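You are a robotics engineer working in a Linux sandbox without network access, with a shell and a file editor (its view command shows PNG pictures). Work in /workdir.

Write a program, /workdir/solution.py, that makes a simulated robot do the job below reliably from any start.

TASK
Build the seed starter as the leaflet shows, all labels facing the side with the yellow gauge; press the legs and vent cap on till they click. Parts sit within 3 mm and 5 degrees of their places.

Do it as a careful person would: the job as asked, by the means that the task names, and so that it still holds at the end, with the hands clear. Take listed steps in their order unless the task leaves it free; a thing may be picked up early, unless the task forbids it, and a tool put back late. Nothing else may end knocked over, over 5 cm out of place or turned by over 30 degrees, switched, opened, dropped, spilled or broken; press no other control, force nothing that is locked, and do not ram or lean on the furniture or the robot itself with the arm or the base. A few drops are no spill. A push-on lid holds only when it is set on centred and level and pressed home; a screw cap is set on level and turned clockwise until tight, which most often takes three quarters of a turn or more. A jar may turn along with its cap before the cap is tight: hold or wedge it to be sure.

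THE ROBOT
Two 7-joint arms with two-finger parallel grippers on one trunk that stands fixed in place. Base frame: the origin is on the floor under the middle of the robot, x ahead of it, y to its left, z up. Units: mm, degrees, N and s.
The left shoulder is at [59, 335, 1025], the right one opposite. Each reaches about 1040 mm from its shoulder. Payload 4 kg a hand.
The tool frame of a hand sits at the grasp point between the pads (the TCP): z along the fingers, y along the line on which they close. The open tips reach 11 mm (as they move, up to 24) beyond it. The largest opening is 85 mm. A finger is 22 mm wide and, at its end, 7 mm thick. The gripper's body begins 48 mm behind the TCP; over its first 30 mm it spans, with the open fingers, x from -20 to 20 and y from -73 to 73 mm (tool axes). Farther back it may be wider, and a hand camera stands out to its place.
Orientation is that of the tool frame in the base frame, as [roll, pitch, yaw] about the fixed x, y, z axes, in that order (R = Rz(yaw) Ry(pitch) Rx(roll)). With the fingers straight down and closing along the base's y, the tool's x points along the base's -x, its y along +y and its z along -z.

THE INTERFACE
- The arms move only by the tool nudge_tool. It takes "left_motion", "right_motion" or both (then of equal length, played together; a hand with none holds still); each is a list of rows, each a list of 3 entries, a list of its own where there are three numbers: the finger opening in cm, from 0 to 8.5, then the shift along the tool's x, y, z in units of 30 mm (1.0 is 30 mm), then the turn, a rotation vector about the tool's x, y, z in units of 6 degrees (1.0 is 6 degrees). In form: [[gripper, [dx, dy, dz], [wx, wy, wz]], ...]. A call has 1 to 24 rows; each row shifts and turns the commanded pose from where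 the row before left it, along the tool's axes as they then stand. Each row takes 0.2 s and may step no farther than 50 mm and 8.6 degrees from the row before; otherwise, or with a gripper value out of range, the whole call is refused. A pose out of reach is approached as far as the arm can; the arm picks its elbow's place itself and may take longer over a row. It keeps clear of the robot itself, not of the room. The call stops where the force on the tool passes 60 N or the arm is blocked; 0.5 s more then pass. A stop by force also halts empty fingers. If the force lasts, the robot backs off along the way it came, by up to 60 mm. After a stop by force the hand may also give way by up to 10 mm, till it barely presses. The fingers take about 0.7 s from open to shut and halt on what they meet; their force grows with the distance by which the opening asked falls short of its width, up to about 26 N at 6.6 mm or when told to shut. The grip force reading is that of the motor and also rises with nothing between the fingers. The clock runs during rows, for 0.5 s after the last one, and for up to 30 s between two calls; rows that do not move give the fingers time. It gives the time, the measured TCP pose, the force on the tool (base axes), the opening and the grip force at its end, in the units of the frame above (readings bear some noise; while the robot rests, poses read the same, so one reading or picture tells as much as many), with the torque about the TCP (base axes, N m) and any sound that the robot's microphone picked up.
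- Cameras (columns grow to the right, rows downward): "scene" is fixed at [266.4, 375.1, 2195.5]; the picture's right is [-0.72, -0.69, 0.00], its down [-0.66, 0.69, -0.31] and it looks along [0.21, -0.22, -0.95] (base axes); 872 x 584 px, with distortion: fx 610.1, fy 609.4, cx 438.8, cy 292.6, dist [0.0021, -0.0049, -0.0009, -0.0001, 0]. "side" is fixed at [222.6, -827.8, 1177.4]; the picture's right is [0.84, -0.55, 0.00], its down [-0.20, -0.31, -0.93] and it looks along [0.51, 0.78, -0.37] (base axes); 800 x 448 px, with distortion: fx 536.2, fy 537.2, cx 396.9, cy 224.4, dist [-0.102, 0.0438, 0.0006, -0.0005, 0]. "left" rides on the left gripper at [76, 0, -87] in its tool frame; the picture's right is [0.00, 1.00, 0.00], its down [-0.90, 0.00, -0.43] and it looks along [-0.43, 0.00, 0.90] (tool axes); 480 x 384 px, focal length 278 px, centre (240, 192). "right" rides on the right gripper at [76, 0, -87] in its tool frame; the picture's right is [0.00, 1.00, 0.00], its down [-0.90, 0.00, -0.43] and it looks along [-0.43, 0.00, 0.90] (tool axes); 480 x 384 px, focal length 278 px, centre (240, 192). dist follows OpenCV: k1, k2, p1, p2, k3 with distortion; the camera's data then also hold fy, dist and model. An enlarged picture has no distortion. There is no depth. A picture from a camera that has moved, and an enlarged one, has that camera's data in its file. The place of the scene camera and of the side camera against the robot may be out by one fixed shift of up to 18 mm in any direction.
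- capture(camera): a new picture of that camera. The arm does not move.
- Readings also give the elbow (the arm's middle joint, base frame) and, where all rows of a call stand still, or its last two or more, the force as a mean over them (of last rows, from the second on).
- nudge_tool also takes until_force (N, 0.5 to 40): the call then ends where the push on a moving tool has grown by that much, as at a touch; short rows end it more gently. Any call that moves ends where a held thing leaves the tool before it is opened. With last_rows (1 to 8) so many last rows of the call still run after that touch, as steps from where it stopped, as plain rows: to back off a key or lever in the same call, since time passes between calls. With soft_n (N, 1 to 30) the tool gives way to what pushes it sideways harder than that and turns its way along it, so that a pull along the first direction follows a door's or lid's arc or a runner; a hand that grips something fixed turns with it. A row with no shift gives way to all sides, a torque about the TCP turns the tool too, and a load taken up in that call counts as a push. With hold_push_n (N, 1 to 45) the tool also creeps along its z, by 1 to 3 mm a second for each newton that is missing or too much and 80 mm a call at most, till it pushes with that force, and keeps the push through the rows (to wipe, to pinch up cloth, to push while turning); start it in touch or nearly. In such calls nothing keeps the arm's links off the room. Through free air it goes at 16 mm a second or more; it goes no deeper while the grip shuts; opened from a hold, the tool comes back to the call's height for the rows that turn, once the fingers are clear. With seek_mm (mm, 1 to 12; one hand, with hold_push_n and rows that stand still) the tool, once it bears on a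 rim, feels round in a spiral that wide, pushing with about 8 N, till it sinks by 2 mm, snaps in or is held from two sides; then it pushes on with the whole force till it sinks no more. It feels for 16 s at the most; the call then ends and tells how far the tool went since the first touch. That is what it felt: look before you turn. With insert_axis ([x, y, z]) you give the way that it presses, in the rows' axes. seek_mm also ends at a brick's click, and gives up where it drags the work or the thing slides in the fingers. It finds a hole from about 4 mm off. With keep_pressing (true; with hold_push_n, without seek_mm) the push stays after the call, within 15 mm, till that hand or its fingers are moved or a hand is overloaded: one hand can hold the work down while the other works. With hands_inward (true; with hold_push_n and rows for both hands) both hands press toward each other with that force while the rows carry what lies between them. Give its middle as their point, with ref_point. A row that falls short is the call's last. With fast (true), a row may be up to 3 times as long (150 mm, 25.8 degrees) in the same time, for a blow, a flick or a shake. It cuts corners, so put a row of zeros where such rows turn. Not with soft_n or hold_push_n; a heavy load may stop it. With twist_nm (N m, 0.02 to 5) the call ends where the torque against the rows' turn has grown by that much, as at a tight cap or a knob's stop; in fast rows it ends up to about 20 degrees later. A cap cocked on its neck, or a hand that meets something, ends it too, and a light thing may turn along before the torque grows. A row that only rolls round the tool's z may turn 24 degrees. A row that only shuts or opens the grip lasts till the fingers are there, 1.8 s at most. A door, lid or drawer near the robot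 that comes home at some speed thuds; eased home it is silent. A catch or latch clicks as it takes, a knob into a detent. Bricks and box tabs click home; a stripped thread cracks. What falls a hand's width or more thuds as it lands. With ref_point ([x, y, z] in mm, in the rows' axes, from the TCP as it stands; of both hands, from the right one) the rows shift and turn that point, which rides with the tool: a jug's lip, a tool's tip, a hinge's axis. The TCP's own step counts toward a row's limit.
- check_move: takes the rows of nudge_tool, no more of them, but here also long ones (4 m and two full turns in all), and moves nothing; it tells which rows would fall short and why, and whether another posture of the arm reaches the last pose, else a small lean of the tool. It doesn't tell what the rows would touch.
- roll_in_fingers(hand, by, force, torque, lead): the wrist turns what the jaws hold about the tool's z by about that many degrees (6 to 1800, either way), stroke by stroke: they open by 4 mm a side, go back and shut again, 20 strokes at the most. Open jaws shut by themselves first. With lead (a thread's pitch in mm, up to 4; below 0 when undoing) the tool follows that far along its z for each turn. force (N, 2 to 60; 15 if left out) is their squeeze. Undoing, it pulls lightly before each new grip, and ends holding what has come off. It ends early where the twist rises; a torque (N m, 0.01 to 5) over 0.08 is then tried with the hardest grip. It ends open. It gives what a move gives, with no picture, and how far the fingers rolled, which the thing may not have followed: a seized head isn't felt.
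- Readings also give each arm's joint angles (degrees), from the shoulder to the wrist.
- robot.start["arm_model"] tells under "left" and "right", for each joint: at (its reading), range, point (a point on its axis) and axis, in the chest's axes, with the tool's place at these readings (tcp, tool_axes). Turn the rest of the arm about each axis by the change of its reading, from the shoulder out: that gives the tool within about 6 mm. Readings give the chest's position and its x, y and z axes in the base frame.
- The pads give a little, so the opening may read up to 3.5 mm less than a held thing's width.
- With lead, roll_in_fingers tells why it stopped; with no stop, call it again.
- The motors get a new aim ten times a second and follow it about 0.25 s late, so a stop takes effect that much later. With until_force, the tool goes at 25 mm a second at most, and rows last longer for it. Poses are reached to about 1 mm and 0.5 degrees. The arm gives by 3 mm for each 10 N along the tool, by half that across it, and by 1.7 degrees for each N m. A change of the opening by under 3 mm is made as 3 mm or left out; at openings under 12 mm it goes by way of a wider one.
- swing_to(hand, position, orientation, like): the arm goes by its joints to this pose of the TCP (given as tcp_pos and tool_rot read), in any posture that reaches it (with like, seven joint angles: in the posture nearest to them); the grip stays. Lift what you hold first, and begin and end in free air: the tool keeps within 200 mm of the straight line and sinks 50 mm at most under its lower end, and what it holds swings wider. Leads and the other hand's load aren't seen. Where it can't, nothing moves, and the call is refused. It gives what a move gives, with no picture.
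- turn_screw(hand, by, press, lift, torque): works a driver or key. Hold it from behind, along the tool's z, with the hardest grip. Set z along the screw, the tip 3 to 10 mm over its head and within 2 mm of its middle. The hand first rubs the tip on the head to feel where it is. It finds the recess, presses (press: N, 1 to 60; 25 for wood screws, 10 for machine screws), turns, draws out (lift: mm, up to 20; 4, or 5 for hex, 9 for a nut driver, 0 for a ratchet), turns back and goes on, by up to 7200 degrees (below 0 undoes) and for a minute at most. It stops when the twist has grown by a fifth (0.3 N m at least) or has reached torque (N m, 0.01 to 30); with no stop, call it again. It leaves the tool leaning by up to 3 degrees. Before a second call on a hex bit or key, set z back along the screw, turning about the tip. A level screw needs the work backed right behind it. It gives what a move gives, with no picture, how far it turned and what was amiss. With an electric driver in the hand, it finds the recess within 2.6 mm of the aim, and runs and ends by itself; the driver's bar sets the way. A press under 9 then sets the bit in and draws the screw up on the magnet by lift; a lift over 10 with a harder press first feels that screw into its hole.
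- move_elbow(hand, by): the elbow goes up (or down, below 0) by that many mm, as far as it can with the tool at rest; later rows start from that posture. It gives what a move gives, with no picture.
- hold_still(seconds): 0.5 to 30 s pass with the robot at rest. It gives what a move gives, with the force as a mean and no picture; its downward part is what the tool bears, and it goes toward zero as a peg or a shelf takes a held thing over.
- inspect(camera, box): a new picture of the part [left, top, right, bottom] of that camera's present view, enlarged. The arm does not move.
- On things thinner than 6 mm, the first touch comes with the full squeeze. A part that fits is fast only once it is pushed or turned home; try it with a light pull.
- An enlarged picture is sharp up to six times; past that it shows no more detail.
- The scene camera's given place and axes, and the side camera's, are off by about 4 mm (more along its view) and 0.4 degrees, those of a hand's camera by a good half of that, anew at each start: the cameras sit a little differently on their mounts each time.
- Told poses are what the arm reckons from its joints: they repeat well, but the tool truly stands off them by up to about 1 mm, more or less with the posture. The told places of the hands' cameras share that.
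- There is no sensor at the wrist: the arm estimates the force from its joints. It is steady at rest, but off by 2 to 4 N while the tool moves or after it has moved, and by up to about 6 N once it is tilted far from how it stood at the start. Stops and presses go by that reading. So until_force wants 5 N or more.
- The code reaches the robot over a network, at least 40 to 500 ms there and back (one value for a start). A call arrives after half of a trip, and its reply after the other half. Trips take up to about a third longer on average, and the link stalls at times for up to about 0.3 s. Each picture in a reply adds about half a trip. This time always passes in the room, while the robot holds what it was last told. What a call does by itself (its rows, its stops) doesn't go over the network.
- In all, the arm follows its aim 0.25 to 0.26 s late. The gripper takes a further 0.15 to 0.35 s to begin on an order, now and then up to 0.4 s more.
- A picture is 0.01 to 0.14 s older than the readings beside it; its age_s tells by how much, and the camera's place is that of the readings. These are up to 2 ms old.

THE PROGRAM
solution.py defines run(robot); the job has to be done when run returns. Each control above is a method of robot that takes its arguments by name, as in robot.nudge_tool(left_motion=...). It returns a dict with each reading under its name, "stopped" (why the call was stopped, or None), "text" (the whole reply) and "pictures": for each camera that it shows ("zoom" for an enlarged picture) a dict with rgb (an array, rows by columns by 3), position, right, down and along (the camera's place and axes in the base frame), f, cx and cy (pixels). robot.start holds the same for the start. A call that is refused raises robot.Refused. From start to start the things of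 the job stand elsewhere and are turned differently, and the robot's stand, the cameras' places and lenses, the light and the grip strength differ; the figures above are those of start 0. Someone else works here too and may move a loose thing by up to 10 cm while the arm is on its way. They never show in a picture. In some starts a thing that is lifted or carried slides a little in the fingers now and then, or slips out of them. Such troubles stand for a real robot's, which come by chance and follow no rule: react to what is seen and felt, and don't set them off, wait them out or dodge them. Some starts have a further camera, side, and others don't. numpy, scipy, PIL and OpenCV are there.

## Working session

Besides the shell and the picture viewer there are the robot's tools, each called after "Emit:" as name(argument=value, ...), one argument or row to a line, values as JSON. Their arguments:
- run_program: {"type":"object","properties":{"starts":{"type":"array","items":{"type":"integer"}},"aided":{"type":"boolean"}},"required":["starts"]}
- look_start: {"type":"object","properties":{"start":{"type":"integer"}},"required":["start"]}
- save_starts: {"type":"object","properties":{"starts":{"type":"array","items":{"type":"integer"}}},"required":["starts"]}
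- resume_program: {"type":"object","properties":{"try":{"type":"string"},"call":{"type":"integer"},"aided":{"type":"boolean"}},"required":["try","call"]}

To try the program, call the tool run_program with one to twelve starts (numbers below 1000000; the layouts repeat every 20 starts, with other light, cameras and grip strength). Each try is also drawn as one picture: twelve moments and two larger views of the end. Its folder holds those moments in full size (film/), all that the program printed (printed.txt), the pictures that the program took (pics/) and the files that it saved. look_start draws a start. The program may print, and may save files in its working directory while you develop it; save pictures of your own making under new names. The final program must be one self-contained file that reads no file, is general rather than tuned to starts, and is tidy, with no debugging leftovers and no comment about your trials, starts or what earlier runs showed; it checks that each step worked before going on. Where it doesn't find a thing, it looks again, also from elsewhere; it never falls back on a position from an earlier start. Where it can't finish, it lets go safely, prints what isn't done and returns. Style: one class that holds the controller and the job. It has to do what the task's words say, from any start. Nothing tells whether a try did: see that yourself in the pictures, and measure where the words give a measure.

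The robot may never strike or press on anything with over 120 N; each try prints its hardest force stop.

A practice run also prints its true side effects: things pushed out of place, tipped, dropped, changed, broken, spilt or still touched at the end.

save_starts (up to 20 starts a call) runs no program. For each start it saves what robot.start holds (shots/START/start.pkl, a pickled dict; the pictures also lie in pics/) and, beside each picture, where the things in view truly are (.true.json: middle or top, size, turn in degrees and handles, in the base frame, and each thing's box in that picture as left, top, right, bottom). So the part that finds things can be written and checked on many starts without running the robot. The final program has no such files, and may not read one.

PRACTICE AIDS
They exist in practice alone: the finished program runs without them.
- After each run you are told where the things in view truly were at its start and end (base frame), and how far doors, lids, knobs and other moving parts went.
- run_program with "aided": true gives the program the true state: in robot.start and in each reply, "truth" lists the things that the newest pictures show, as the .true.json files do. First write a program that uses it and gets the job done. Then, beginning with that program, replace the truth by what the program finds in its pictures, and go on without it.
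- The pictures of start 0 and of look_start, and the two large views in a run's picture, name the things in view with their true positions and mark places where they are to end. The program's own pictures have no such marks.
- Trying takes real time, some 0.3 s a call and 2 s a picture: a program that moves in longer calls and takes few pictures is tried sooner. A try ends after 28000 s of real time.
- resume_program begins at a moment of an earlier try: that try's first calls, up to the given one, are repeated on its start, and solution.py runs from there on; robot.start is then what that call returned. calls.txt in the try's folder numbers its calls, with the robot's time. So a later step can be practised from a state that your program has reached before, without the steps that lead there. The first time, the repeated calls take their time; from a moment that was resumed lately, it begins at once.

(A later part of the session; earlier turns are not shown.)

```bash
cd /workdir && sed -n 1,420p solution.py
```

```text
"""Builds the seed starter of the leaflet: legs, deck, pots, labels, dome and vent cap.

Lengths are in mm and angles in degrees.  A pose is a 4 x 4 matrix in the robot's base frame.
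Every part has its origin in the middle of its foot, z up and its long side along y, so that all
seats share the orientation of the tray, whose gauge lies towards -x.
"""
from functools import lru_cache
from itertools import product
from types import SimpleNamespace as Record

import cv2
import numpy as np
from scipy.optimize import least_squares
from scipy.spatial import ConvexHull
from scipy.spatial.transform import Rotation

# ---------------------------------------------------------------------------------- geometry


def pose_at(position=(0, 0, 0), turn=(0, 0, 0)):
    """Pose from a position and a rotation vector."""
    pose = np.eye(4)
    pose[:3, :3] = Rotation.from_rotvec(np.asarray(turn, float), degrees=True).as_matrix()
    pose[:3, 3] = position
    return pose


def upright(position, yaw=0.0):
    return pose_at(position, (0, 0, yaw))


def side_frame(height, side):
    """At a height on a part's axis, with x along that axis and z towards one of its sides."""
    return upright((0, 0, height), side + 180) @ pose_at(turn=(0, -90, 0))


def lying(middle, yaw, length, side=180):
    """Pose of a part that lies with its z axis along `yaw` and one of its sides up."""
    return upright(middle, yaw) @ inverse(side_frame(length / 2, side))


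def overturned(pose, height):
    """A part's pose with foot and top changed over."""
    return pose @ pose_at((0, 0, height), (180, 0, 0))


def tool_pose(position, heading, lean=0.0):
    """Fingers down with the camera towards `heading`; the tips swing that way by `lean`."""
    return upright(position, heading) @ pose_at(turn=(0, -lean, 0)) @ pose_at(turn=(180, 0, 0))


def shifted(pose, shift):
    moved = pose.copy()
    moved[:3, 3] += shift
    return moved


def raised(pose, height):
    return shifted(pose, (0, 0, height))


def inverse(pose):
    return np.linalg.inv(pose)


def carried(pose, points):
    return np.asarray(points, float) @ pose[:3, :3].T + pose[:3, 3]


def turn_of(pose):
    return Rotation.from_matrix(pose[:3, :3]).as_rotvec(degrees=True)


def azimuth(vector):
    return np.degrees(np.arctan2(vector[..., 1], vector[..., 0]))


def tilt_of(pose):
    return np.degrees(np.arccos(np.clip(pose[2, 2], -1, 1)))


def wrapped(angle):
    return (angle + 180) % 360 - 180


def unit(vectors):
    return vectors / (np.linalg.norm(vectors, axis=-1, keepdims=True) + 1e-9)


def angle_between(first, second):
    return np.degrees(np.arccos(np.clip((first * second).sum(-1), -1, 1)))


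def crossing(boxes, eye, rays):
    """How far along each ray it first enters one of the boxes; infinite if it misses them."""
    rays = rays[..., None, :] + 1e-9
    ends = [(boxes[:, :3] - eye) / rays, (boxes[:, 3:] - eye) / rays]
    enter, leave = np.minimum(*ends).max(-1), np.maximum(*ends).min(-1)
    return np.where((enter < leave) & (leave > 0), enter, np.inf).min(-1)


def ring(radius, z, centre=(0, 0)):
    angle = np.linspace(0, 2 * np.pi, 36, endpoint=False)
    return np.c_[centre[0] + radius * np.cos(angle), centre[1] + radius * np.sin(angle),
                 np.full(36, float(z))]


def oblong(half_x, half_y, z, corner=0.1, centre=(0, 0)):
    angle = np.radians(np.add.outer([0, 90, 180, 270], [0, 30, 60, 90]))
    x = np.c_[[1, -1, -1, 1]] * (half_x - corner) + corner * np.cos(angle)
    y = np.c_[[1, 1, -1, -1]] * (half_y - corner) + corner * np.sin(angle)
    return np.c_[centre[0] + x.ravel(), centre[1] + y.ravel(), np.full(16, float(z))]


def box(half_x, half_y, bottom, top, centre=(0, 0)):
    return [centre[0] - half_x, centre[1] - half_y, bottom,
            centre[0] + half_x, centre[1] + half_y, top]


def walls(half_x, half_y, thickness, bottom, top):
    half = thickness / 2
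    return ([box(half, half_y, bottom, top, (side * (half_x - half), 0)) for side in (-1, 1)]
            + [box(half_x, half, bottom, top, (0, side * (half_y - half))) for side in (-1, 1)])


def skin(boxes, spacing):
    """Points on the faces of boxes."""
    points = []
    for low, high in np.reshape(boxes, (-1, 2, 3)):
        counts = np.ceil((high - low) / spacing).astype(int) + 1
        grid = np.stack(np.meshgrid(*map(np.linspace, low, high, counts)), -1).reshape(-1, 3)
        points.append(grid[((grid == low) | (grid == high)).any(1)])
    return np.vstack(points)


# ----------------------------------------------------------------------------------- the kit

# Weights on the logarithms of red, green and blue that rise by 1 or more on entering a thing.
BLUISH = (-5, -5, 10)
WHITISH = (-3.5, -3.5, 10)
GREENISH = (-5, 5, 0)
REDDISH = (5, -5, 0)
YELLOWISH = (0, 5, -5)
WOODEN = (4, 0, -4)
GLASSY = (-20, 0, 20)
SLATY = (0, -7, 7)
LIGHT = (1.5, 1.5, 1.5)
DARK = (-1.5, -1.5, -1.5)

PEG_PLACES = list(product((50, -50), (-102, 102)))
POT_PLACES = list(product((36, -36), (60, 0, -60)))     # the back row, then the front row
LABEL_ORDER = ("red label", "yellow label", "blue label")
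RACK_PLACES = (-95, -57, -19, 19, 57, 95)
TRAY_FLOOR, DECK_LEVEL, DECK_PLATE, RACK_FLOOR = 4.0, 44.0, 6.5, 6.0
SLOT_FLOOR, CHIMNEY_TOP, LEG_HOLD, LABEL_HOLD = 28.0, 109.0, 24.0, 56.0
# How far above its seat a part may first touch what takes it.
ENTRY = {"leg": 9, "deck": 10, "pot": 46, "dome": 62, "cap": 11, **dict.fromkeys(LABEL_ORDER, 33)}
# How far short of its seat a part may come to rest and still be in.
SLACK = {"leg": 4.5, "deck": 4, "pot": 8, "dome": 1.5, "cap": 4.5,
         **dict.fromkeys(LABEL_ORDER, 16)}
CAP_LEVEL = 98.0
# How far a thing may seem to reach into what it lies on.
SINKAGE = 4.0
SLENDER = ("leg", *LABEL_ORDER)
# Parts that click, with the height at which finger tips can bear on them and the opening for it.
CLICKING = {"leg": (40, 10), "cap": (16, 0)}
CONVINCING = {"dome": 0.3, "rack": 0.4, "pot": 0.45}


def spread_of(kind):
    """How far a first sighting may be out, in three shifts and three turns."""
    if kind in LABEL_ORDER:
        return 2, 2, 0.5, 1.5, 2, 2
    return {"deck": (5, 5, 2, 4, 4, 3), "dome": (10, 10, 0.7, 0.2, 0.2, 4),
            "pot": (5, 5, 0.7, 0.3, 0.3, 8),
            "leg": (4, 4, 0.5, 0.5, 0.5, 8)}.get(kind, (5, 5, 0.7, 0.3, 0.3, 3))


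def edge(rings, tints, within=(), beyond=(), facing=0):
    """A convex piece whose outline shows, inside and outside those of its sister pieces."""
    return Record(points=np.vstack(rings), tints=np.array(tints, np.float32).T,
                  within=within, beyond=beyond, facing=facing)


def shape(edges, boxes, turns=2):
    """`turns` is the order of the symmetry about z, 0 for a round part."""
    boxes = np.array(boxes, float)
    return Record(edges=edges, boxes=boxes, turns=turns,
                  points=np.vstack([piece.points for piece in edges]),
                  corners=np.array([skin([each], 500) for each in boxes]), skin=skin(boxes, 14),
                  height=boxes[:, 5].max())


def deck_edges():
    edges = [edge([oblong(79.7, 120.6, 0), oblong(79.7, 120.6, 13)], [BLUISH, SLATY])]
    through = -np.array([BLUISH, SLATY])
    for place in POT_PLACES:
        first = len(edges)
        edges += [edge([oblong(24.3, 24.3, 3, centre=place)], through, within=[first + 1]),
                  edge([oblong(24.3, 24.3, 6.6, centre=place)], through, within=[first])]
    return edges


def peg_edge(place):
    return edge([ring(4, 4.5, place), ring(4, 11.6, place), ring(2.85, 13.6, place)], [REDDISH])


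def label_shape(tints):
    plate = [oblong(1.1, half, z) for half, z in ((2.5, 0), (9, 10), (9, 77), (6, 80))]
    return shape([edge(plate, tints)], [box(1.1, 9, 0, 80)])


SHAPES = {
    "tray": shape(
        [edge([oblong(97.2, 137.2, 30, 8), oblong(90, 130, 1, 8)], [GREENISH])]
        + [peg_edge(place) for place in PEG_PLACES],
        walls(97.2, 137.2, 4, 0, 30) + [box(93, 133, 0, 3), box(5, 22, 0, 30, (-100, 0))]
        + [box(halves[0], halves[1], 0, 12, (x * centre[0], y * centre[1]))
           for x, y in product((-1, 1), repeat=2)
           for halves, centre in (((8, 26), (102, 124)), ((26, 8), (84, 142)))]),
    "peg": shape([peg_edge((0, 0))], [box(4, 4, 0, 13)], 0),
    "leg": shape(
        [edge([ring(8, 0), ring(8, 40)], [WHITISH, REDDISH], beyond=[1]),
         edge([ring(4, 40), ring(4, 46.8), ring(2.25, 50)], [WHITISH, REDDISH], beyond=[0]),
         edge([ring(2.25, 50)], 2 * np.array([LIGHT, DARK]), within=[0], facing=1),
         edge([ring(4, 40), ring(4, 46.8)], 2 * np.array([LIGHT, DARK]), within=[0], facing=1)],
        [box(8, 8, 0, 40), box(4, 4, 40, 50)], 0),
    "deck": shape(
        deck_edges(),
        walls(79.5, 120.5, 2.5, 0, 13) + [box(12, 120, 0, DECK_PLATE)]
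        + [box(9, 120, 0, DECK_PLATE, (x, 0)) for x in (-69, 69)]
        + [box(79, half, 0, DECK_PLATE, (0, side * y))
           for side in (-1, 1) for half, y in ((6, 30), (18, 102))]),
    "pins": shape([edge([ring(2.4, 10, place)], 2 * np.array([LIGHT])) for place in PEG_PLACES],
                  [box(54, 106, 0, 10)]),
    "pot": shape(
        [edge([oblong(19.2, 19.2, 0, 3.5), oblong(25, 25, 61, 3.5)], [REDDISH]),
         edge([oblong(23.7, 23.7, 61, 2.3)], [(-3, 0, 0)], facing=1),
         edge([oblong(1.6, 9.5, 56)], [DARK], facing=1)],
        [box(22, 22, 0, 30), box(25, 25, 30, 61)]),
    "red label": label_shape([REDDISH]),
    "yellow label": label_shape([YELLOWISH]),
    "blue label": label_shape([BLUISH]),
    "dome": shape(
        [edge([oblong(75, 116, 0, 4), oblong(60.3, 102, 82.5, 5.4)], [GLASSY], beyond=[1]),
         edge([ring(15, 84), ring(15, 107.5), ring(13.6, 108.7)], [(20, -20, 0), LIGHT]),
         edge([ring(10.9, 108.7)], [DARK], facing=1),
         edge([oblong(60.3, 102, 82.5, 5.4)], [GLASSY], beyond=[1], facing=1)],
        [box(75, 116, 0, 30), box(70, 111, 30, 60), box(64, 106, 60, 85),
         box(15, 15, 85, CHIMNEY_TOP)]),
    "cap": shape(
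        [edge([ring(19, 0), ring(19, 14), ring(17, 16)], [GREENISH])], [box(19, 19, 0, 16)], 0),
    "rack": shape(
        [edge([oblong(19.8, 114, 0), oblong(19.8, 114, 26)], [WOODEN])]
        + [edge([oblong(3.5, 11.8, 26, centre=(0, y))], [DARK], facing=1) for y in RACK_PLACES],
        [box(20, 114, 0, 26)]),
    "block": shape(
        [edge([oblong(18, 80, 0), oblong(18, 80, 14.5)], [WOODEN])]
        + [edge([ring(8.5, 14.5, (0, y))], [DARK], facing=1) for y in (-60, -20, 20, 60)],
        [box(18, 80, 0, 14.5)]),
    # The wide open pads in the tool's frame; the boxes are the fingers behind them.
    "pads": shape(
        [edge([oblong(half, 3.2, z, centre=(0, y))
               for half, z in ((8.3, 10.9), (11.2, 6.9), (11.2, -26))], [DARK, REDDISH, BLUISH])
         for y in (-46, 46)], [box(12, 4, -40, -1, (0, y)) for y in (-51, 51)]),
}


def part(kind, pose, loose=True, exact=False, slot=None, stray=False, score=1.0):
    """A known thing; `slot` is its place in the rack and a `stray` was found out of its order."""
    return Record(kind=kind, pose=pose, loose=loose, exact=exact, slot=slot, stray=stray,
                  score=score)


def middle_of(thing):
    return carried(thing.pose, (0, 0, SHAPES[thing.kind].height / 2))


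def on_edge(thing):
    return thing.kind in LABEL_ORDER and abs(thing.pose[2, 1]) > 0.5


# Red against green, blue against both, and lightness, all relative to the table; with spreads.
MATERIALS = {
    "table": ((0.02, -0.03, -0.15), (0.06, 0.07, 0.45)),
    "wood": ((0.19, -0.29, -0.35), (0.06, 0.08, 0.35)),
    "clay": ((0.44, -0.35, -0.7), (0.08, 0.08, 0.4)),
    "soil": ((0.22, -0.15, -0.95), (0.05, 0.05, 0.3)),
    "green": ((-0.41, 0.11, -0.75), (0.1, 0.06, 0.4)),
    "slate": ((-0.08, 0.25, -0.85), (0.05, 0.06, 0.25)),
    "white": ((-0.05, 0.15, 0.1), (0.04, 0.045, 0.35)),
    "red": ((0.72, -0.48, -0.73), (0.12, 0.08, 0.35)),
    "yellow": ((0.15, -1.0, -0.48), (0.08, 0.2, 0.35)),
    "blue": ((-0.3, 0.57, -0.39), (0.1, 0.1, 0.35)),
}
MADE_OF = {"tray": "green", "cap": "green", "deck": "slate", "pot": "clay", "rack": "wood",
           "block": "wood", "leg": "white", "peg": "white", "dome": "white",
           **{kind: kind.split()[0] for kind in LABEL_ORDER}}
COUNTS = {"tray": 1, "deck": 1, "dome": 1, "block": 1, "rack": 1, "pot": 6, "cap": 1, "leg": 4,
          **dict.fromkeys(LABEL_ORDER, 2)}


@lru_cache(maxsize=None)
def patches(kind):
    """Equal patches on a part's hull: places about its middle, normals and materials."""
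    model, chance = SHAPES[kind], np.random.default_rng(0)
    hull = ConvexHull(model.points)
    corners = model.points[hull.simplices]
    areas = np.linalg.norm(np.cross(*np.moveaxis(corners[:, 1:] - corners[:, :1], 1, 0)), axis=1)
    faces = chance.choice(len(areas), 4000, p=areas / areas.sum())
    points = (corners[faces] * chance.dirichlet((1, 1, 1), 4000)[..., None]).sum(1)
    solid = ((points[:, None, :2] > model.boxes[:, :2] - 1)
             & (points[:, None, :2] < model.boxes[:, 3:5] + 1)).all(-1).any(1)
    chosen, apart = [], np.where(solid, np.inf, 0)
    for _ in range(160):
        chosen.append(apart.argmax())
        spot = np.c_[points, 4 * hull.equations[faces, :3]]
        apart = np.minimum(apart, np.linalg.norm(spot - spot[chosen[-1]], axis=1))
    normals = hull.equations[faces[chosen], :3]
    return Record(points=points[chosen] - (0, 0, model.height / 2), normals=normals,
                  soil=((kind == "pot") & (normals[:, 2] > 0.9)).astype(int))


def radius_of(kind):
    return np.linalg.norm(patches(kind).points, axis=1).max()


def sight(colour, heights, plan, holes=(), period=180, least=0.55, sure=0.5):
    """How a loose thing shows from above: `colour` tests tints relative to the table's."""
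    return Record(colour=colour, heights=heights, plan=plan, holes=holes,
                  period=period, least=least, sure=sure)


def is_green(red, blue, light):
    return red < -0.25


def is_wood(red, blue, light):
    return (blue < -0.15) & (red > 0.07) & (light > -0.85)


def is_glassy(red, blue, light):
    return (blue - red > 0.06) & (red < -0.015) & (red > -0.2) & (light > -0.5)


SIGHTS = {
    "tray": sight(is_green, (0, 28), [oblong(93, 133, 0)]),
    "deck": sight(lambda red, blue, light: (blue > 0.1) & (light < -0.6) & (red > -0.25),
                  (16,), [oblong(79, 120, 0)], [oblong(23, 23, 0, centre=at) for at in POT_PLACES]),
    "dome": sight(is_glassy, (15, 85), [oblong(62, 103, 0)], least=0.35, sure=0.2),
    "block": sight(is_wood, (0, 14), [oblong(18, 80, 0)], least=0.4, sure=0.55),
    "rack": sight(is_wood, (0, 26), [oblong(18, 111, 0)], least=0.4, sure=0.3),
    "pot": sight(lambda red, blue, light: (red > 0.12) & (light < -0.55),
                 (0, 30, 61), [oblong(21, 21, 0)], period=90, sure=0.35),
    "cap": sight(is_green, (0, 16), [ring(18, 0)], period=1, sure=0.6),
    "leg": sight(lambda red, blue, light: (blue > 0.05) & (abs(red) < 0.15) & (light > -0.6),
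                 (8,), [oblong(8, 20, 0, centre=(0, -5)), oblong(4, 5, 0, centre=(0, 20))],
                 period=360, least=0.4, sure=0.66),
}

# --------------------------------------------------------------------------------- the robot

HANDS = {"left": 1, "right": -1}
UPPER_ARM, FOREARM, HAND_LENGTH = 420.8, 314.4, 309.6
CAMERA_MOUNT = pose_at((75.85, 0, -87.2), (0, -25.47, 0)) @ pose_at(turn=(0, 0, 90))
LONGEST_SPAN = 728.0
TABLE_GUESS = 740.0
CELL, GRID = 5.0, 360
UP = np.array([0, 0, 1.0])
LEANS = (-45, -30, -15, 0, 10, 20, 30, 38, 45)


def cells(points):
    """Columns and rows of points in a plan of the table."""
    return np.clip(points[:, :2] / CELL + (0, GRID / 2), 0, GRID - 1).round().astype(np.int32)


def other_hand(hand):
    return "left" if hand == "right" else "right"


def tip_reach(opening):
    """How far the finger tips stand out past the tool point."""
    return np.sqrt(57.15 ** 2 - (opening / 2 - 4.9) ** 2) - 32.3


def finger_boxes(opening):
    gap, tip = opening / 2, tip_reach(opening)
    return np.array([box(half_x, wide / 2, tip - back, tip - front, (0, side * (gap + wide / 2)))
                     for side in (-1, 1)
                     for half_x, wide, front, back in ((11, 7, 0, 7), (11, 13, 7, 37),
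                                                       (18, 21, 35, 50), (18, 37, 41, 58))])


def body_boxes(opening):
    tip = tip_reach(opening)
    return np.array([box(20, 56 + opening / 4, tip - 72, tip - 56),
                     box(20, 64 + opening / 7, -102, tip - 72), box(40, 40, -230, -85),
                     box(10, 18, -130, -78, (-48, 0)), box(31, 16, -130, -80, (69, 0)),
                     box(22, 46, -175, -125, (60, 0))])


def hand_screens(tool, opening):
    """The parts of a hand that show in its own camera."""
    palm = body_boxes(opening)[:2]
    palm[0, 5] = -48
    return [(tool, finger_boxes(opening)), (tool, palm)]


@lru_cache(maxsize=None)
def hand_points(opening):
    """Points on the fingers and on the rest of the hand."""
    fingers = finger_boxes(opening)
    slim = fingers[:, 3] < 15
    return skin(fingers[slim], 3.5), skin(np.vstack([fingers[~slim], body_boxes(opening)]), 12)


def grasp(point, heading, lean, width, cost=0.0, frame=np.eye(4), flat=False):
    """Pads whose lowest corners are level with a point and that cover the line above it.
```

Emit:
run_program(
  starts=[136,137,138,139,140,141,142,143,144,145,146,147],
  aided=false,
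)

```text
start 136: the program ran to its end; ended at 1068 s after 561 calls; force stops 0; side effects: none; picture: runs/055_start136/film.png
truly, at the start (base frame, mm): pot deck middle [826.0, -341.0, 760.0], turned -81.0 degrees; sown pot middle [657.0, 401.0, 770.0], turned 17.0 degrees; sown pot middle [575.0, 344.0, 770.0], turned 169.0 degrees; sown pot middle [565.0, 257.0, 770.0], turned 136.0 degrees; sown pot middle [642.0, 507.0, 770.0], turned -13.0 degrees; sown pot middle [552.0, 442.0, 770.0], turned -30.0 degrees; sown pot middle [661.0, 280.0, 770.0], turned 106.0 degrees; red pot label middle [650.0, -231.0, 786.0], turned -96.0 degrees; yellow pot label middle [662.0, -118.0, 786.0], turned -96.0 degrees; blue pot label middle [654.0, -193.0, 786.0], turned -96.0 degrees; red pot label middle [658.0, -155.0, 786.0], turned -96.0 degrees; yellow pot label middle [646.0, -269.0, 786.0], turned -96.0 degrees; blue pot label middle [642.0, -307.0, 786.0], turned -96.0 degrees; humidity dome middle [803.0, 419.0, 794.0], turned -90.0 degrees; deck leg middle [554.0, -65.0, 748.0], turned 15.0 degrees; deck leg middle [546.0, -1.0, 748.0], turned 89.0 degrees
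truly, at the end (base frame, mm): pot deck middle [715.0, 70.0, 791.0], turned -90.0 degrees; sown pot middle [678.0, 130.0, 774.0], turned -90.0 degrees; sown pot middle [750.0, 10.0, 774.0], turned 90.0 degrees; sown pot middle [750.0, 70.0, 774.0], turned 90.0 degrees; sown pot middle [678.0, 10.0, 774.0], turned -90.0 degrees; sown pot middle [678.0, 70.0, 774.0], turned -90.0 degrees; sown pot middle [750.0, 130.0, 774.0], turned 90.0 degrees; red pot label middle [677.0, 129.0, 812.0], turned -90.0 degrees; yellow pot label middle [750.0, 70.0, 812.0], turned -90.0 degrees; blue pot label middle [750.0, 11.0, 812.0], turned -90.0 degrees; red pot label middle [750.0, 130.0, 812.0], turned -90.0 degrees; yellow pot label middle [678.0, 71.0, 812.0], turned -90.0 degrees; blue pot label middle [678.0, 11.0, 812.0], turned -90.0 degrees; humidity dome middle [716.0, 69.0, 845.0], turned -90.0 degrees; deck leg middle [764.0, 172.0, 769.0], turned -1.0 degrees; deck leg middle [764.0, -32.0, 769.0], turned 0.0 degrees

start 137: the program ran to its end; ended at 1172 s after 554 calls; force stops 0; side effects: none; picture: runs/055_start137/film.png
truly, at the start (base frame, mm): pot deck middle [616.0, -300.0, 760.0], turned -78.0 degrees; sown pot middle [525.0, 521.0, 770.0], turned 95.0 degrees; sown pot middle [419.0, 299.0, 770.0], turned -150.0 degrees; sown pot middle [351.0, 107.0, 770.0], turned 101.0 degrees; sown pot middle [577.0, 239.0, 770.0], turned -80.0 degrees; sown pot middle [409.0, 215.0, 770.0], turned -149.0 degrees; sown pot middle [715.0, 62.0, 770.0], turned 92.0 degrees; red pot label middle [458.0, -321.0, 786.0], turned -84.0 degrees; yellow pot label middle [445.0, -208.0, 786.0], turned -84.0 degrees; blue pot label middle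 [454.0, -284.0, 786.0], turned -84.0 degrees; red pot label middle [449.0, -246.0, 786.0], turned -84.0 degrees; yellow pot label middle [462.0, -359.0, 786.0], turned -84.0 degrees; blue pot label middle [466.0, -397.0, 786.0], turned -84.0 degrees; humidity dome middle [698.0, 428.0, 794.0], turned -173.0 degrees; deck leg middle [366.0, -427.0, 748.0], turned -131.0 degrees; deck leg middle [665.0, -61.0, 748.0], turned 60.0 degrees
truly, at the end (base frame, mm): pot deck middle [516.0, 18.0, 791.0], turned 90.0 degrees; sown pot middle [480.0, -41.0, 774.0], turned -90.0 degrees; sown pot middle [479.0, 19.0, 774.0], turned 90.0 degrees; sown pot middle [551.0, -41.0, 774.0], turned 90.0 degrees; sown pot middle [551.0, 79.0, 774.0], turned -90.0 degrees; sown pot middle [479.0, 79.0, 774.0], turned -90.0 degrees; sown pot middle [551.0, 19.0, 774.0], turned 90.0 degrees; red pot label middle [479.0, 78.0, 812.0], turned -90.0 degrees; yellow pot label middle [552.0, 18.0, 812.0], turned -90.0 degrees; blue pot label middle [551.0, -40.0, 812.0], turned -90.0 degrees; red pot label middle [551.0, 80.0, 812.0], turned -90.0 degrees; yellow pot label middle [478.0, 20.0, 812.0], turned -90.0 degrees; blue pot label middle [480.0, -40.0, 812.0], turned -90.0 degrees; humidity dome middle [517.0, 19.0, 845.0], turned 90.0 degrees; deck leg middle [466.0, -83.0, 769.0], turned -121.0 degrees; deck leg middle [566.0, 121.0, 769.0], turned -1.0 degrees

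start 138: the program ran to its end; ended at 1103 s after 556 calls; force stops 0; side effects: none; picture: runs/055_start138/film.png
truly, at the start (base frame, mm): pot deck middle [664.0, -333.0, 760.0], turned -102.0 degrees; sown pot middle [403.0, 539.0, 770.0], turned -72.0 degrees; sown pot middle [404.0, 406.0, 770.0], turned -92.0 degrees; sown pot middle [740.0, 151.0, 770.0], turned -32.0 degrees; sown pot middle [490.0, 487.0, 770.0], turned 104.0 degrees; sown pot middle [506.0, 310.0, 770.0], turned 178.0 degrees; sown pot middle [714.0, 67.0, 770.0], turned 86.0 degrees; red pot label middle [507.0, -314.0, 786.0], turned -87.0 degrees; yellow pot label middle [501.0, -200.0, 786.0], turned -87.0 degrees; blue pot label middle [505.0, -276.0, 786.0], turned -87.0 degrees; red pot label middle [503.0, -238.0, 786.0], turned -87.0 degrees; yellow pot label middle [509.0, -352.0, 786.0], turned -87.0 degrees; blue pot label middle [511.0, -390.0, 786.0], turned -87.0 degrees; humidity dome middle [768.0, 357.0, 794.0], turned -87.0 degrees; deck leg middle [442.0, -249.0, 748.0], turned 5.0 degrees; deck leg middle [373.0, -277.0, 748.0], turned 76.0 degrees
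truly, at the end (base frame, mm): pot deck middle [566.0, 71.0, 791.0], turned -90.0 degrees; sown pot middle [530.0, 10.0, 774.0], turned 90.0 degrees; sown pot middle [530.0, 130.0, 774.0], turned 90.0 degrees; sown pot middle [602.0, 70.0, 774.0], turned -90.0 degrees; sown pot middle [530.0, 70.0, 774.0], turned -90.0 degrees; sown pot middle [602.0, 10.0, 774.0], turned 90.0 degrees; sown pot middle [602.0, 130.0, 774.0], turned 90.0 degrees; red pot label middle [530.0, 131.0, 812.0], turned -90.0 degrees; yellow pot label middle [602.0, 71.0, 812.0], turned -90.0 degrees; blue pot label middle [603.0, 11.0, 812.0], turned -90.0 degrees; red pot label middle [602.0, 130.0, 812.0], turned -90.0 degrees; yellow pot label middle [531.0, 69.0, 812.0], turned -90.0 degrees; blue pot label middle [530.0, 10.0, 812.0], turned -90.0 degrees; humidity dome middle [567.0, 70.0, 845.0], turned -90.0 degrees; deck leg middle [516.0, -31.0, 769.0], turned -13.0 degrees; deck leg middle [516.0, 173.0, 769.0], turned 0.0 degrees

start 139: the program ran to its end; ended at 1163 s after 614 calls; force stops 0; side effects: none; picture: runs/055_start139/film.png
truly, at the start (base frame, mm): pot deck middle [816.0, -246.0, 760.0], turned -97.0 degrees; sown pot middle [624.0, 444.0, 770.0], turned -125.0 degrees; sown pot middle [544.0, 569.0, 770.0], turned -120.0 degrees; sown pot middle [557.0, -25.0, 770.0], turned -157.0 degrees; sown pot middle [669.0, 321.0, 770.0], turned -53.0 degrees; sown pot middle [550.0, 254.0, 770.0], turned 77.0 degrees; sown pot middle [717.0, 587.0, 770.0], turned 13.0 degrees; red pot label middle [672.0, -239.0, 786.0], turned -92.0 degrees; yellow pot label middle [677.0, -125.0, 786.0], turned -92.0 degrees; blue pot label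 middle [674.0, -201.0, 786.0], turned -92.0 degrees; red pot label middle [676.0, -163.0, 786.0], turned -92.0 degrees; yellow pot label middle [671.0, -277.0, 786.0], turned -92.0 degrees; blue pot label middle [669.0, -315.0, 786.0], turned -92.0 degrees; humidity dome middle [812.0, 371.0, 794.0], turned 88.0 degrees; deck leg middle [742.0, -447.0, 748.0], turned 169.0 degrees; deck leg middle [554.0, -97.0, 748.0], turned -139.0 degrees
truly, at the end (base frame, mm): pot deck middle [716.0, 70.0, 791.0], turned -90.0 degrees; sown pot middle [681.0, 130.0, 774.0], turned 90.0 degrees; sown pot middle [681.0, 70.0, 774.0], turned 90.0 degrees; sown pot middle [753.0, 70.0, 774.0], turned 90.0 degrees; sown pot middle [753.0, 130.0, 774.0], turned -90.0 degrees; sown pot middle [752.0, 10.0, 774.0], turned 90.0 degrees; sown pot middle [680.0, 10.0, 774.0], turned -90.0 degrees; red pot label middle [681.0, 131.0, 812.0], turned -90.0 degrees; yellow pot label middle [753.0, 71.0, 812.0], turned -91.0 degrees; blue pot label middle [752.0, 11.0, 812.0], turned -90.0 degrees; red pot label middle [753.0, 130.0, 812.0], turned -91.0 degrees; yellow pot label middle [681.0, 71.0, 812.0], turned -90.0 degrees; blue pot label middle [681.0, 11.0, 812.0], turned -90.0 degrees; humidity dome middle [718.0, 70.0, 845.0], turned 90.0 degrees; deck leg middle [767.0, -32.0, 769.0], turned -30.0 degrees; deck leg middle [666.0, 172.0, 769.0], turned -180.0 degrees

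start 140: the program ran to its end; ended at 1251 s after 555 calls; force stops 0; side effects: none; picture: runs/055_start140/film.png
truly, at the start (base frame, mm): pot deck middle [852.0, -336.0, 758.0], turned -76.0 degrees; sown pot middle [555.0, 393.0, 770.0], turned -117.0 degrees; sown pot middle [623.0, 282.0, 770.0], turned -137.0 degrees; sown pot middle [557.0, 174.0, 770.0], turned 71.0 degrees; sown pot middle [609.0, 546.0, 770.0], turned 13.0 degrees; sown pot middle [882.0, 163.0, 770.0], turned -60.0 degrees; sown pot middle [553.0, 16.0, 770.0], turned -151.0 degrees; red pot label middle [635.0, -314.0, 786.0], turned -94.0 degrees; yellow pot label middle [644.0, -200.0, 786.0], turned -94.0 degrees; blue pot label middle [638.0, -276.0, 786.0], turned -94.0 degrees; red pot label middle [641.0, -238.0, 786.0], turned -94.0 degrees; yellow pot label middle [633.0, -352.0, 786.0], turned -94.0 degrees; blue pot label middle [630.0, -390.0, 786.0], turned -94.0 degrees; humidity dome middle [911.0, 409.0, 794.0], turned 16.0 degrees; deck leg middle [694.0, -224.0, 748.0], turned 94.0 degrees; deck leg middle [557.0, -69.0, 748.0], turned 34.0 degrees
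truly, at the end (base frame, mm): pot deck middle [715.0, 19.0, 791.0], turned -90.0 degrees; sown pot middle [679.0, 19.0, 774.0], turned 90.0 degrees; sown pot middle [679.0, 79.0, 774.0], turned -90.0 degrees; sown pot middle [751.0, -41.0, 774.0], turned 90.0 degrees; sown pot middle [679.0, -41.0, 774.0], turned -90.0 degrees; sown pot middle [751.0, 19.0, 774.0], turned -90.0 degrees; sown pot middle [751.0, 79.0, 774.0], turned -90.0 degrees; red pot label middle [680.0, 79.0, 812.0], turned -90.0 degrees; yellow pot label middle [751.0, 19.0, 812.0], turned -90.0 degrees; blue pot label middle [752.0, -42.0, 812.0], turned -90.0 degrees; red pot label middle [752.0, 78.0, 812.0], turned -90.0 degrees; yellow pot label middle [679.0, 19.0, 812.0], turned -89.0 degrees; blue pot label middle [680.0, -41.0, 812.0], turned -89.0 degrees; humidity dome middle [716.0, 19.0, 845.0], turned -90.0 degrees; deck leg middle [766.0, 121.0, 769.0], turned 67.0 degrees; deck leg middle [766.0, -83.0, 769.0], turned 0.0 degrees

start 141: the program ran to its end; ended at 1015 s after 529 calls; force stops 0; side effects: none; picture: runs/055_start141/film.png
truly, at the start (base frame, mm): pot deck middle [735.0, -441.0, 760.0], turned 91.0 degrees; sown pot middle [475.0, 158.0, 770.0], turned 88.0 degrees; sown pot middle [582.0, 444.0, 770.0], turned 90.0 degrees; sown pot middle [569.0, 204.0, 770.0], turned -1.0 degrees; sown pot middle [462.0, 319.0, 770.0], turned -11.0 degrees; sown pot middle [543.0, 315.0, 770.0], turned -102.0 degrees; sown pot middle [775.0, 68.0, 770.0], turned 97.0 degrees; red pot label middle [571.0, -405.0, 786.0], turned -96.0 degrees; yellow pot label middle [583.0, -291.0, 786.0], turned -96.0 degrees; blue pot label middle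 [575.0, -367.0, 786.0], turned -96.0 degrees; red pot label middle [579.0, -329.0, 786.0], turned -96.0 degrees; yellow pot label middle [567.0, -443.0, 786.0], turned -96.0 degrees; blue pot label middle [564.0, -480.0, 786.0], turned -96.0 degrees; humidity dome middle [801.0, 295.0, 794.0], turned -151.0 degrees; deck leg middle [490.0, -461.0, 748.0], turned -79.0 degrees; deck leg middle [528.0, -230.0, 748.0], turned -22.0 degrees
truly, at the end (base frame, mm): pot deck middle [616.0, -30.0, 791.0], turned -90.0 degrees; sown pot middle [652.0, -91.0, 774.0], turned 90.0 degrees; sown pot middle [580.0, -91.0, 774.0], turned -90.0 degrees; sown pot middle [652.0, -31.0, 774.0], turned -90.0 degrees; sown pot middle [580.0, -31.0, 774.0], turned -90.0 degrees; sown pot middle [580.0, 29.0, 774.0], turned 90.0 degrees; sown pot middle [652.0, 29.0, 774.0], turned 90.0 degrees; red pot label middle [580.0, 30.0, 812.0], turned -90.0 degrees; yellow pot label middle [652.0, -31.0, 812.0], turned -90.0 degrees; blue pot label middle [652.0, -91.0, 812.0], turned -90.0 degrees; red pot label middle [652.0, 29.0, 812.0], turned -90.0 degrees; yellow pot label middle [580.0, -32.0, 812.0], turned -90.0 degrees; blue pot label middle [580.0, -91.0, 812.0], turned -90.0 degrees; humidity dome middle [617.0, -31.0, 845.0], turned -90.0 degrees; deck leg middle [566.0, -133.0, 769.0], turned 0.0 degrees; deck leg middle [666.0, -133.0, 769.0], turned 1.0 degrees

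start 142: the program ran to its end; ended at 1520 s after 698 calls; force stops 0; side effects: none; picture: runs/055_start142/film.png
truly, at the start (base frame, mm): pot deck middle [581.0, -190.0, 760.0], turned -88.0 degrees; sown pot middle [337.0, 255.0, 770.0], turned -81.0 degrees; sown pot middle [682.0, 314.0, 770.0], turned 70.0 degrees; sown pot middle [433.0, 470.0, 770.0], turned -47.0 degrees; sown pot middle [482.0, 615.0, 770.0], turned 106.0 degrees; sown pot middle [351.0, 483.0, 770.0], turned -80.0 degrees; sown pot middle [457.0, 345.0, 770.0], turned 72.0 degrees; red pot label middle [444.0, -186.0, 786.0], turned -94.0 degrees; yellow pot label middle [453.0, -72.0, 786.0], turned -94.0 degrees; blue pot label middle [447.0, -148.0, 786.0], turned -94.0 degrees; red pot label middle [450.0, -110.0, 786.0], turned -94.0 degrees; yellow pot label middle [442.0, -223.0, 786.0], turned -94.0 degrees; blue pot label middle [439.0, -261.0, 786.0], turned -94.0 degrees; humidity dome middle [669.0, 500.0, 794.0], turned -153.0 degrees; deck leg middle [321.0, -183.0, 748.0], turned 65.0 degrees; deck leg middle [308.0, 81.0, 748.0], turned -107.0 degrees
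truly, at the end (base frame, mm): pot deck middle [516.0, 120.0, 791.0], turned -90.0 degrees; sown pot middle [550.0, 59.0, 774.0], turned -90.0 degrees; sown pot middle [552.0, 179.0, 774.0], turned -90.0 degrees; sown pot middle [480.0, 180.0, 774.0], turned -90.0 degrees; sown pot middle [480.0, 60.0, 774.0], turned -90.0 degrees; sown pot middle [480.0, 120.0, 774.0], turned 90.0 degrees; sown pot middle [552.0, 120.0, 774.0], turned -90.0 degrees; red pot label middle [480.0, 179.0, 812.0], turned -90.0 degrees; yellow pot label middle [551.0, 119.0, 812.0], turned -89.0 degrees; blue pot label middle [550.0, 59.0, 812.0], turned -90.0 degrees; red pot label middle [552.0, 178.0, 812.0], turned -90.0 degrees; yellow pot label middle [481.0, 120.0, 812.0], turned -90.0 degrees; blue pot label middle [480.0, 60.0, 812.0], turned -90.0 degrees; humidity dome middle [669.0, 500.0, 794.0], turned -153.0 degrees; deck leg middle [466.0, 18.0, 769.0], turned 29.0 degrees; deck leg middle [566.0, 222.0, 769.0], turned 25.0 degrees
Failed in finding the dome at its place. Not in place: dome, cap.

start 143: the program ran to its end; ended at 1080 s after 559 calls; force stops 0; side effects: none; picture: runs/055_start143/film.png
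truly, at the start (base frame, mm): pot deck middle [759.0, -267.0, 760.0], turned 79.0 degrees; sown pot middle [576.0, 563.0, 770.0], turned -131.0 degrees; sown pot middle [520.0, 278.0, 770.0], turned 39.0 degrees; sown pot middle [861.0, 199.0, 770.0], turned 106.0 degrees; sown pot middle [673.0, 280.0, 770.0], turned -126.0 degrees; sown pot middle [682.0, 384.0, 770.0], turned -70.0 degrees; sown pot middle [512.0, 365.0, 770.0], turned 67.0 degrees; red pot label middle [596.0, -261.0, 786.0], turned -90.0 degrees; yellow pot label middle [596.0, -147.0, 786.0], turned -90.0 degrees; blue pot label middle [596.0, -223.0, 786.0], turned -90.0 degrees; red pot label middle [596.0, -185.0, 786.0], turned -90.0 degrees; yellow pot label middle [596.0, -299.0, 786.0], turned -90.0 degrees; blue pot label middle [596.0, -337.0, 786.0], turned -90.0 degrees; humidity dome middle [871.0, 411.0, 794.0], turned -106.0 degrees; deck leg middle [681.0, -428.0, 748.0], turned -177.0 degrees; deck leg middle [504.0, 28.0, 748.0], turned -108.0 degrees
truly, at the end (base frame, mm): pot deck middle [666.0, 70.0, 791.0], turned 90.0 degrees; sown pot middle [630.0, 70.0, 774.0], turned 90.0 degrees; sown pot middle [702.0, 70.0, 774.0], turned -90.0 degrees; sown pot middle [630.0, 9.0, 774.0], turned 90.0 degrees; sown pot middle [702.0, 130.0, 774.0], turned 90.0 degrees; sown pot middle [702.0, 10.0, 774.0], turned -90.0 degrees; sown pot middle [629.0, 129.0, 774.0], turned -90.0 degrees; red pot label middle [630.0, 129.0, 812.0], turned -90.0 degrees; yellow pot label middle [702.0, 69.0, 812.0], turned -90.0 degrees; blue pot label middle [702.0, 10.0, 812.0], turned -90.0 degrees; red pot label middle [702.0, 129.0, 812.0], turned -90.0 degrees; yellow pot label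 middle [630.0, 70.0, 812.0], turned -90.0 degrees; blue pot label middle [630.0, 10.0, 812.0], turned -90.0 degrees; humidity dome middle [667.0, 70.0, 845.0], turned -90.0 degrees; deck leg middle [616.0, -33.0, 769.0], turned -121.0 degrees; deck leg middle [716.0, 171.0, 769.0], turned 2.0 degrees

start 144: the program ran to its end; ended at 1078 s after 536 calls; force stops 0; side effects: none; picture: runs/055_start144/film.png
truly, at the start (base frame, mm): pot deck middle [703.0, -221.0, 760.0], turned 103.0 degrees; sown pot middle [448.0, 363.0, 770.0], turned -171.0 degrees; sown pot middle [588.0, 356.0, 770.0], turned -9.0 degrees; sown pot middle [457.0, 89.0, 770.0], turned 2.0 degrees; sown pot middle [471.0, 527.0, 770.0], turned -15.0 degrees; sown pot middle [492.0, 450.0, 770.0], turned -170.0 degrees; sown pot middle [599.0, 667.0, 770.0], turned -3.0 degrees; red pot label middle [527.0, -227.0, 786.0], turned -95.0 degrees; yellow pot label middle [536.0, -113.0, 786.0], turned -95.0 degrees; blue pot label middle [530.0, -189.0, 786.0], turned -95.0 degrees; red pot label middle [533.0, -151.0, 786.0], turned -95.0 degrees; yellow pot label middle [524.0, -265.0, 786.0], turned -95.0 degrees; blue pot label middle [521.0, -302.0, 786.0], turned -95.0 degrees; humidity dome middle [717.0, 397.0, 794.0], turned -86.0 degrees; deck leg middle [815.0, -18.0, 748.0], turned -25.0 degrees; deck leg middle [498.0, -381.0, 748.0], turned 95.0 degrees
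truly, at the end (base frame, mm): pot deck middle [614.0, 118.0, 791.0], turned -90.0 degrees; sown pot middle [649.0, 58.0, 774.0], turned 91.0 degrees; sown pot middle [649.0, 178.0, 774.0], turned -90.0 degrees; sown pot middle [649.0, 117.0, 774.0], turned -90.0 degrees; sown pot middle [577.0, 118.0, 774.0], turned -90.0 degrees; sown pot middle [577.0, 178.0, 774.0], turned 90.0 degrees; sown pot middle [577.0, 57.0, 774.0], turned -90.0 degrees; red pot label middle [577.0, 178.0, 812.0], turned -90.0 degrees; yellow pot label middle [649.0, 117.0, 812.0], turned -90.0 degrees; blue pot label middle [649.0, 58.0, 812.0], turned -89.0 degrees; red pot label middle [649.0, 177.0, 812.0], turned -91.0 degrees; yellow pot label middle [578.0, 118.0, 812.0], turned -91.0 degrees; blue pot label middle [578.0, 57.0, 812.0], turned -90.0 degrees; humidity dome middle [615.0, 119.0, 845.0], turned -90.0 degrees; deck leg middle [664.0, 17.0, 769.0], turned 0.0 degrees; deck leg middle [564.0, 221.0, 769.0], turned 0.0 degrees

start 145: the program ran to its end; ended at 1252 s after 550 calls; force stops 0; side effects: none; picture: runs/055_start145/film.png
truly, at the start (base frame, mm): pot deck middle [682.0, -401.0, 759.0], turned -112.0 degrees; sown pot middle [443.0, 415.0, 770.0], turned -162.0 degrees; sown pot middle [420.0, 186.0, 770.0], turned 24.0 degrees; sown pot middle [408.0, 72.0, 770.0], turned 90.0 degrees; sown pot middle [642.0, 489.0, 770.0], turned 11.0 degrees; sown pot middle [415.0, 282.0, 770.0], turned -64.0 degrees; sown pot middle [509.0, 211.0, 770.0], turned -55.0 degrees; red pot label middle [477.0, -317.0, 786.0], turned -88.0 degrees; yellow pot label middle [473.0, -203.0, 786.0], turned -88.0 degrees; blue pot label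 middle [476.0, -279.0, 786.0], turned -88.0 degrees; red pot label middle [474.0, -241.0, 786.0], turned -88.0 degrees; yellow pot label middle [479.0, -355.0, 786.0], turned -88.0 degrees; blue pot label middle [480.0, -393.0, 786.0], turned -88.0 degrees; humidity dome middle [645.0, 282.0, 794.0], turned -90.0 degrees; deck leg middle [453.0, -527.0, 748.0], turned -44.0 degrees; deck leg middle [389.0, -213.0, 748.0], turned 19.0 degrees
truly, at the end (base frame, mm): pot deck middle [566.0, -30.0, 791.0], turned -90.0 degrees; sown pot middle [531.0, -31.0, 774.0], turned 90.0 degrees; sown pot middle [603.0, -31.0, 774.0], turned -90.0 degrees; sown pot middle [603.0, 29.0, 774.0], turned 90.0 degrees; sown pot middle [531.0, -91.0, 774.0], turned -90.0 degrees; sown pot middle [531.0, 29.0, 774.0], turned -90.0 degrees; sown pot middle [603.0, -91.0, 774.0], turned -90.0 degrees; red pot label middle [531.0, 29.0, 812.0], turned -90.0 degrees; yellow pot label middle [603.0, -30.0, 812.0], turned -90.0 degrees; blue pot label middle [603.0, -91.0, 812.0], turned -90.0 degrees; red pot label middle [602.0, 30.0, 812.0], turned -90.0 degrees; yellow pot label middle [531.0, -31.0, 812.0], turned -90.0 degrees; blue pot label middle [530.0, -90.0, 812.0], turned -90.0 degrees; humidity dome middle [567.0, -31.0, 845.0], turned -90.0 degrees; deck leg middle [516.0, -132.0, 769.0], turned 1.0 degrees; deck leg middle [617.0, -132.0, 769.0], turned -1.0 degrees

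start 146: the program ran to its end; ended at 1027 s after 503 calls; force stops 0; side effects: none; picture: runs/055_start146/film.png
truly, at the start (base frame, mm): pot deck middle [692.0, -242.0, 760.0], turned -90.0 degrees; sown pot middle [482.0, 594.0, 770.0], turned 158.0 degrees; sown pot middle [449.0, 463.0, 770.0], turned 79.0 degrees; sown pot middle [437.0, 282.0, 770.0], turned -25.0 degrees; sown pot middle [523.0, 316.0, 770.0], turned -46.0 degrees; sown pot middle [558.0, 470.0, 770.0], turned 107.0 degrees; sown pot middle [451.0, 184.0, 770.0], turned 145.0 degrees; red pot label middle [546.0, -217.0, 786.0], turned -90.0 degrees; yellow pot label middle [546.0, -103.0, 786.0], turned -90.0 degrees; blue pot label middle [546.0, -179.0, 786.0], turned -90.0 degrees; red pot label middle [546.0, -141.0, 786.0], turned -90.0 degrees; yellow pot label middle [546.0, -255.0, 786.0], turned -90.0 degrees; blue pot label middle [547.0, -293.0, 786.0], turned -90.0 degrees; humidity dome middle [762.0, 440.0, 794.0], turned -59.0 degrees; deck leg middle [684.0, -442.0, 748.0], turned 122.0 degrees; deck leg middle [427.0, -152.0, 748.0], turned -98.0 degrees
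truly, at the end (base frame, mm): pot deck middle [615.0, 68.0, 791.0], turned -90.0 degrees; sown pot middle [579.0, 7.0, 774.0], turned 90.0 degrees; sown pot middle [578.0, 68.0, 774.0], turned -90.0 degrees; sown pot middle [651.0, 9.0, 774.0], turned -90.0 degrees; sown pot middle [651.0, 69.0, 774.0], turned -90.0 degrees; sown pot middle [579.0, 129.0, 774.0], turned 90.0 degrees; sown pot middle [651.0, 129.0, 774.0], turned 90.0 degrees; red pot label middle [579.0, 128.0, 812.0], turned -90.0 degrees; yellow pot label middle [651.0, 70.0, 812.0], turned -90.0 degrees; blue pot label middle [650.0, 9.0, 812.0], turned -90.0 degrees; red pot label middle [651.0, 129.0, 812.0], turned -90.0 degrees; yellow pot label middle [578.0, 68.0, 812.0], turned -90.0 degrees; blue pot label middle [578.0, 8.0, 812.0], turned -90.0 degrees; humidity dome middle [616.0, 69.0, 845.0], turned -90.0 degrees; deck leg middle [566.0, 171.0, 769.0], turned -1.0 degrees; deck leg middle [666.0, 171.0, 769.0], turned 1.0 degrees

start 147: the program ran to its end; ended at 1340 s after 684 calls; force stops 0; side effects: none; picture: runs/055_start147/film.png
truly, at the start (base frame, mm): pot deck middle [727.0, -307.0, 759.0], turned -92.0 degrees; sown pot middle [444.0, 375.0, 770.0], turned 144.0 degrees; sown pot middle [492.0, 279.0, 770.0], turned -110.0 degrees; sown pot middle [655.0, 270.0, 770.0], turned -82.0 degrees; sown pot middle [539.0, 408.0, 770.0], turned 139.0 degrees; sown pot middle [487.0, 599.0, 770.0], turned -23.0 degrees; sown pot middle [778.0, 186.0, 770.0], turned 109.0 degrees; red pot label middle [575.0, -251.0, 786.0], turned -84.0 degrees; yellow pot label middle [563.0, -138.0, 786.0], turned -84.0 degrees; blue pot label middle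 [571.0, -214.0, 786.0], turned -84.0 degrees; red pot label middle [567.0, -176.0, 786.0], turned -84.0 degrees; yellow pot label middle [579.0, -289.0, 786.0], turned -84.0 degrees; blue pot label middle [582.0, -327.0, 786.0], turned -84.0 degrees; humidity dome middle [673.0, 491.0, 794.0], turned -86.0 degrees; deck leg middle [457.0, 145.0, 748.0], turned 72.0 degrees; deck leg middle [457.0, 65.0, 748.0], turned 46.0 degrees
truly, at the end (base frame, mm): pot deck middle [617.0, 71.0, 791.0], turned -89.0 degrees; sown pot middle [580.0, 131.0, 774.0], turned 91.0 degrees; sown pot middle [652.0, 12.0, 774.0], turned 91.0 degrees; sown pot middle [652.0, 131.0, 774.0], turned -90.0 degrees; sown pot middle [580.0, 71.0, 774.0], turned 91.0 degrees; sown pot middle [580.0, 11.0, 774.0], turned -89.0 degrees; sown pot middle [652.0, 71.0, 774.0], turned 91.0 degrees; red pot label middle [580.0, 130.0, 812.0], turned -90.0 degrees; yellow pot label middle [652.0, 71.0, 812.0], turned -89.0 degrees; blue pot label middle [653.0, 11.0, 812.0], turned -90.0 degrees; red pot label middle [652.0, 132.0, 812.0], turned -89.0 degrees; yellow pot label middle [580.0, 71.0, 812.0], turned -89.0 degrees; blue pot label middle [581.0, 12.0, 812.0], turned -90.0 degrees; humidity dome middle [618.0, 70.0, 845.0], turned -89.0 degrees; deck leg middle [566.0, 173.0, 769.0], turned -119.0 degrees; deck leg middle [666.0, -31.0, 769.0], turned -141.0 degrees
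```

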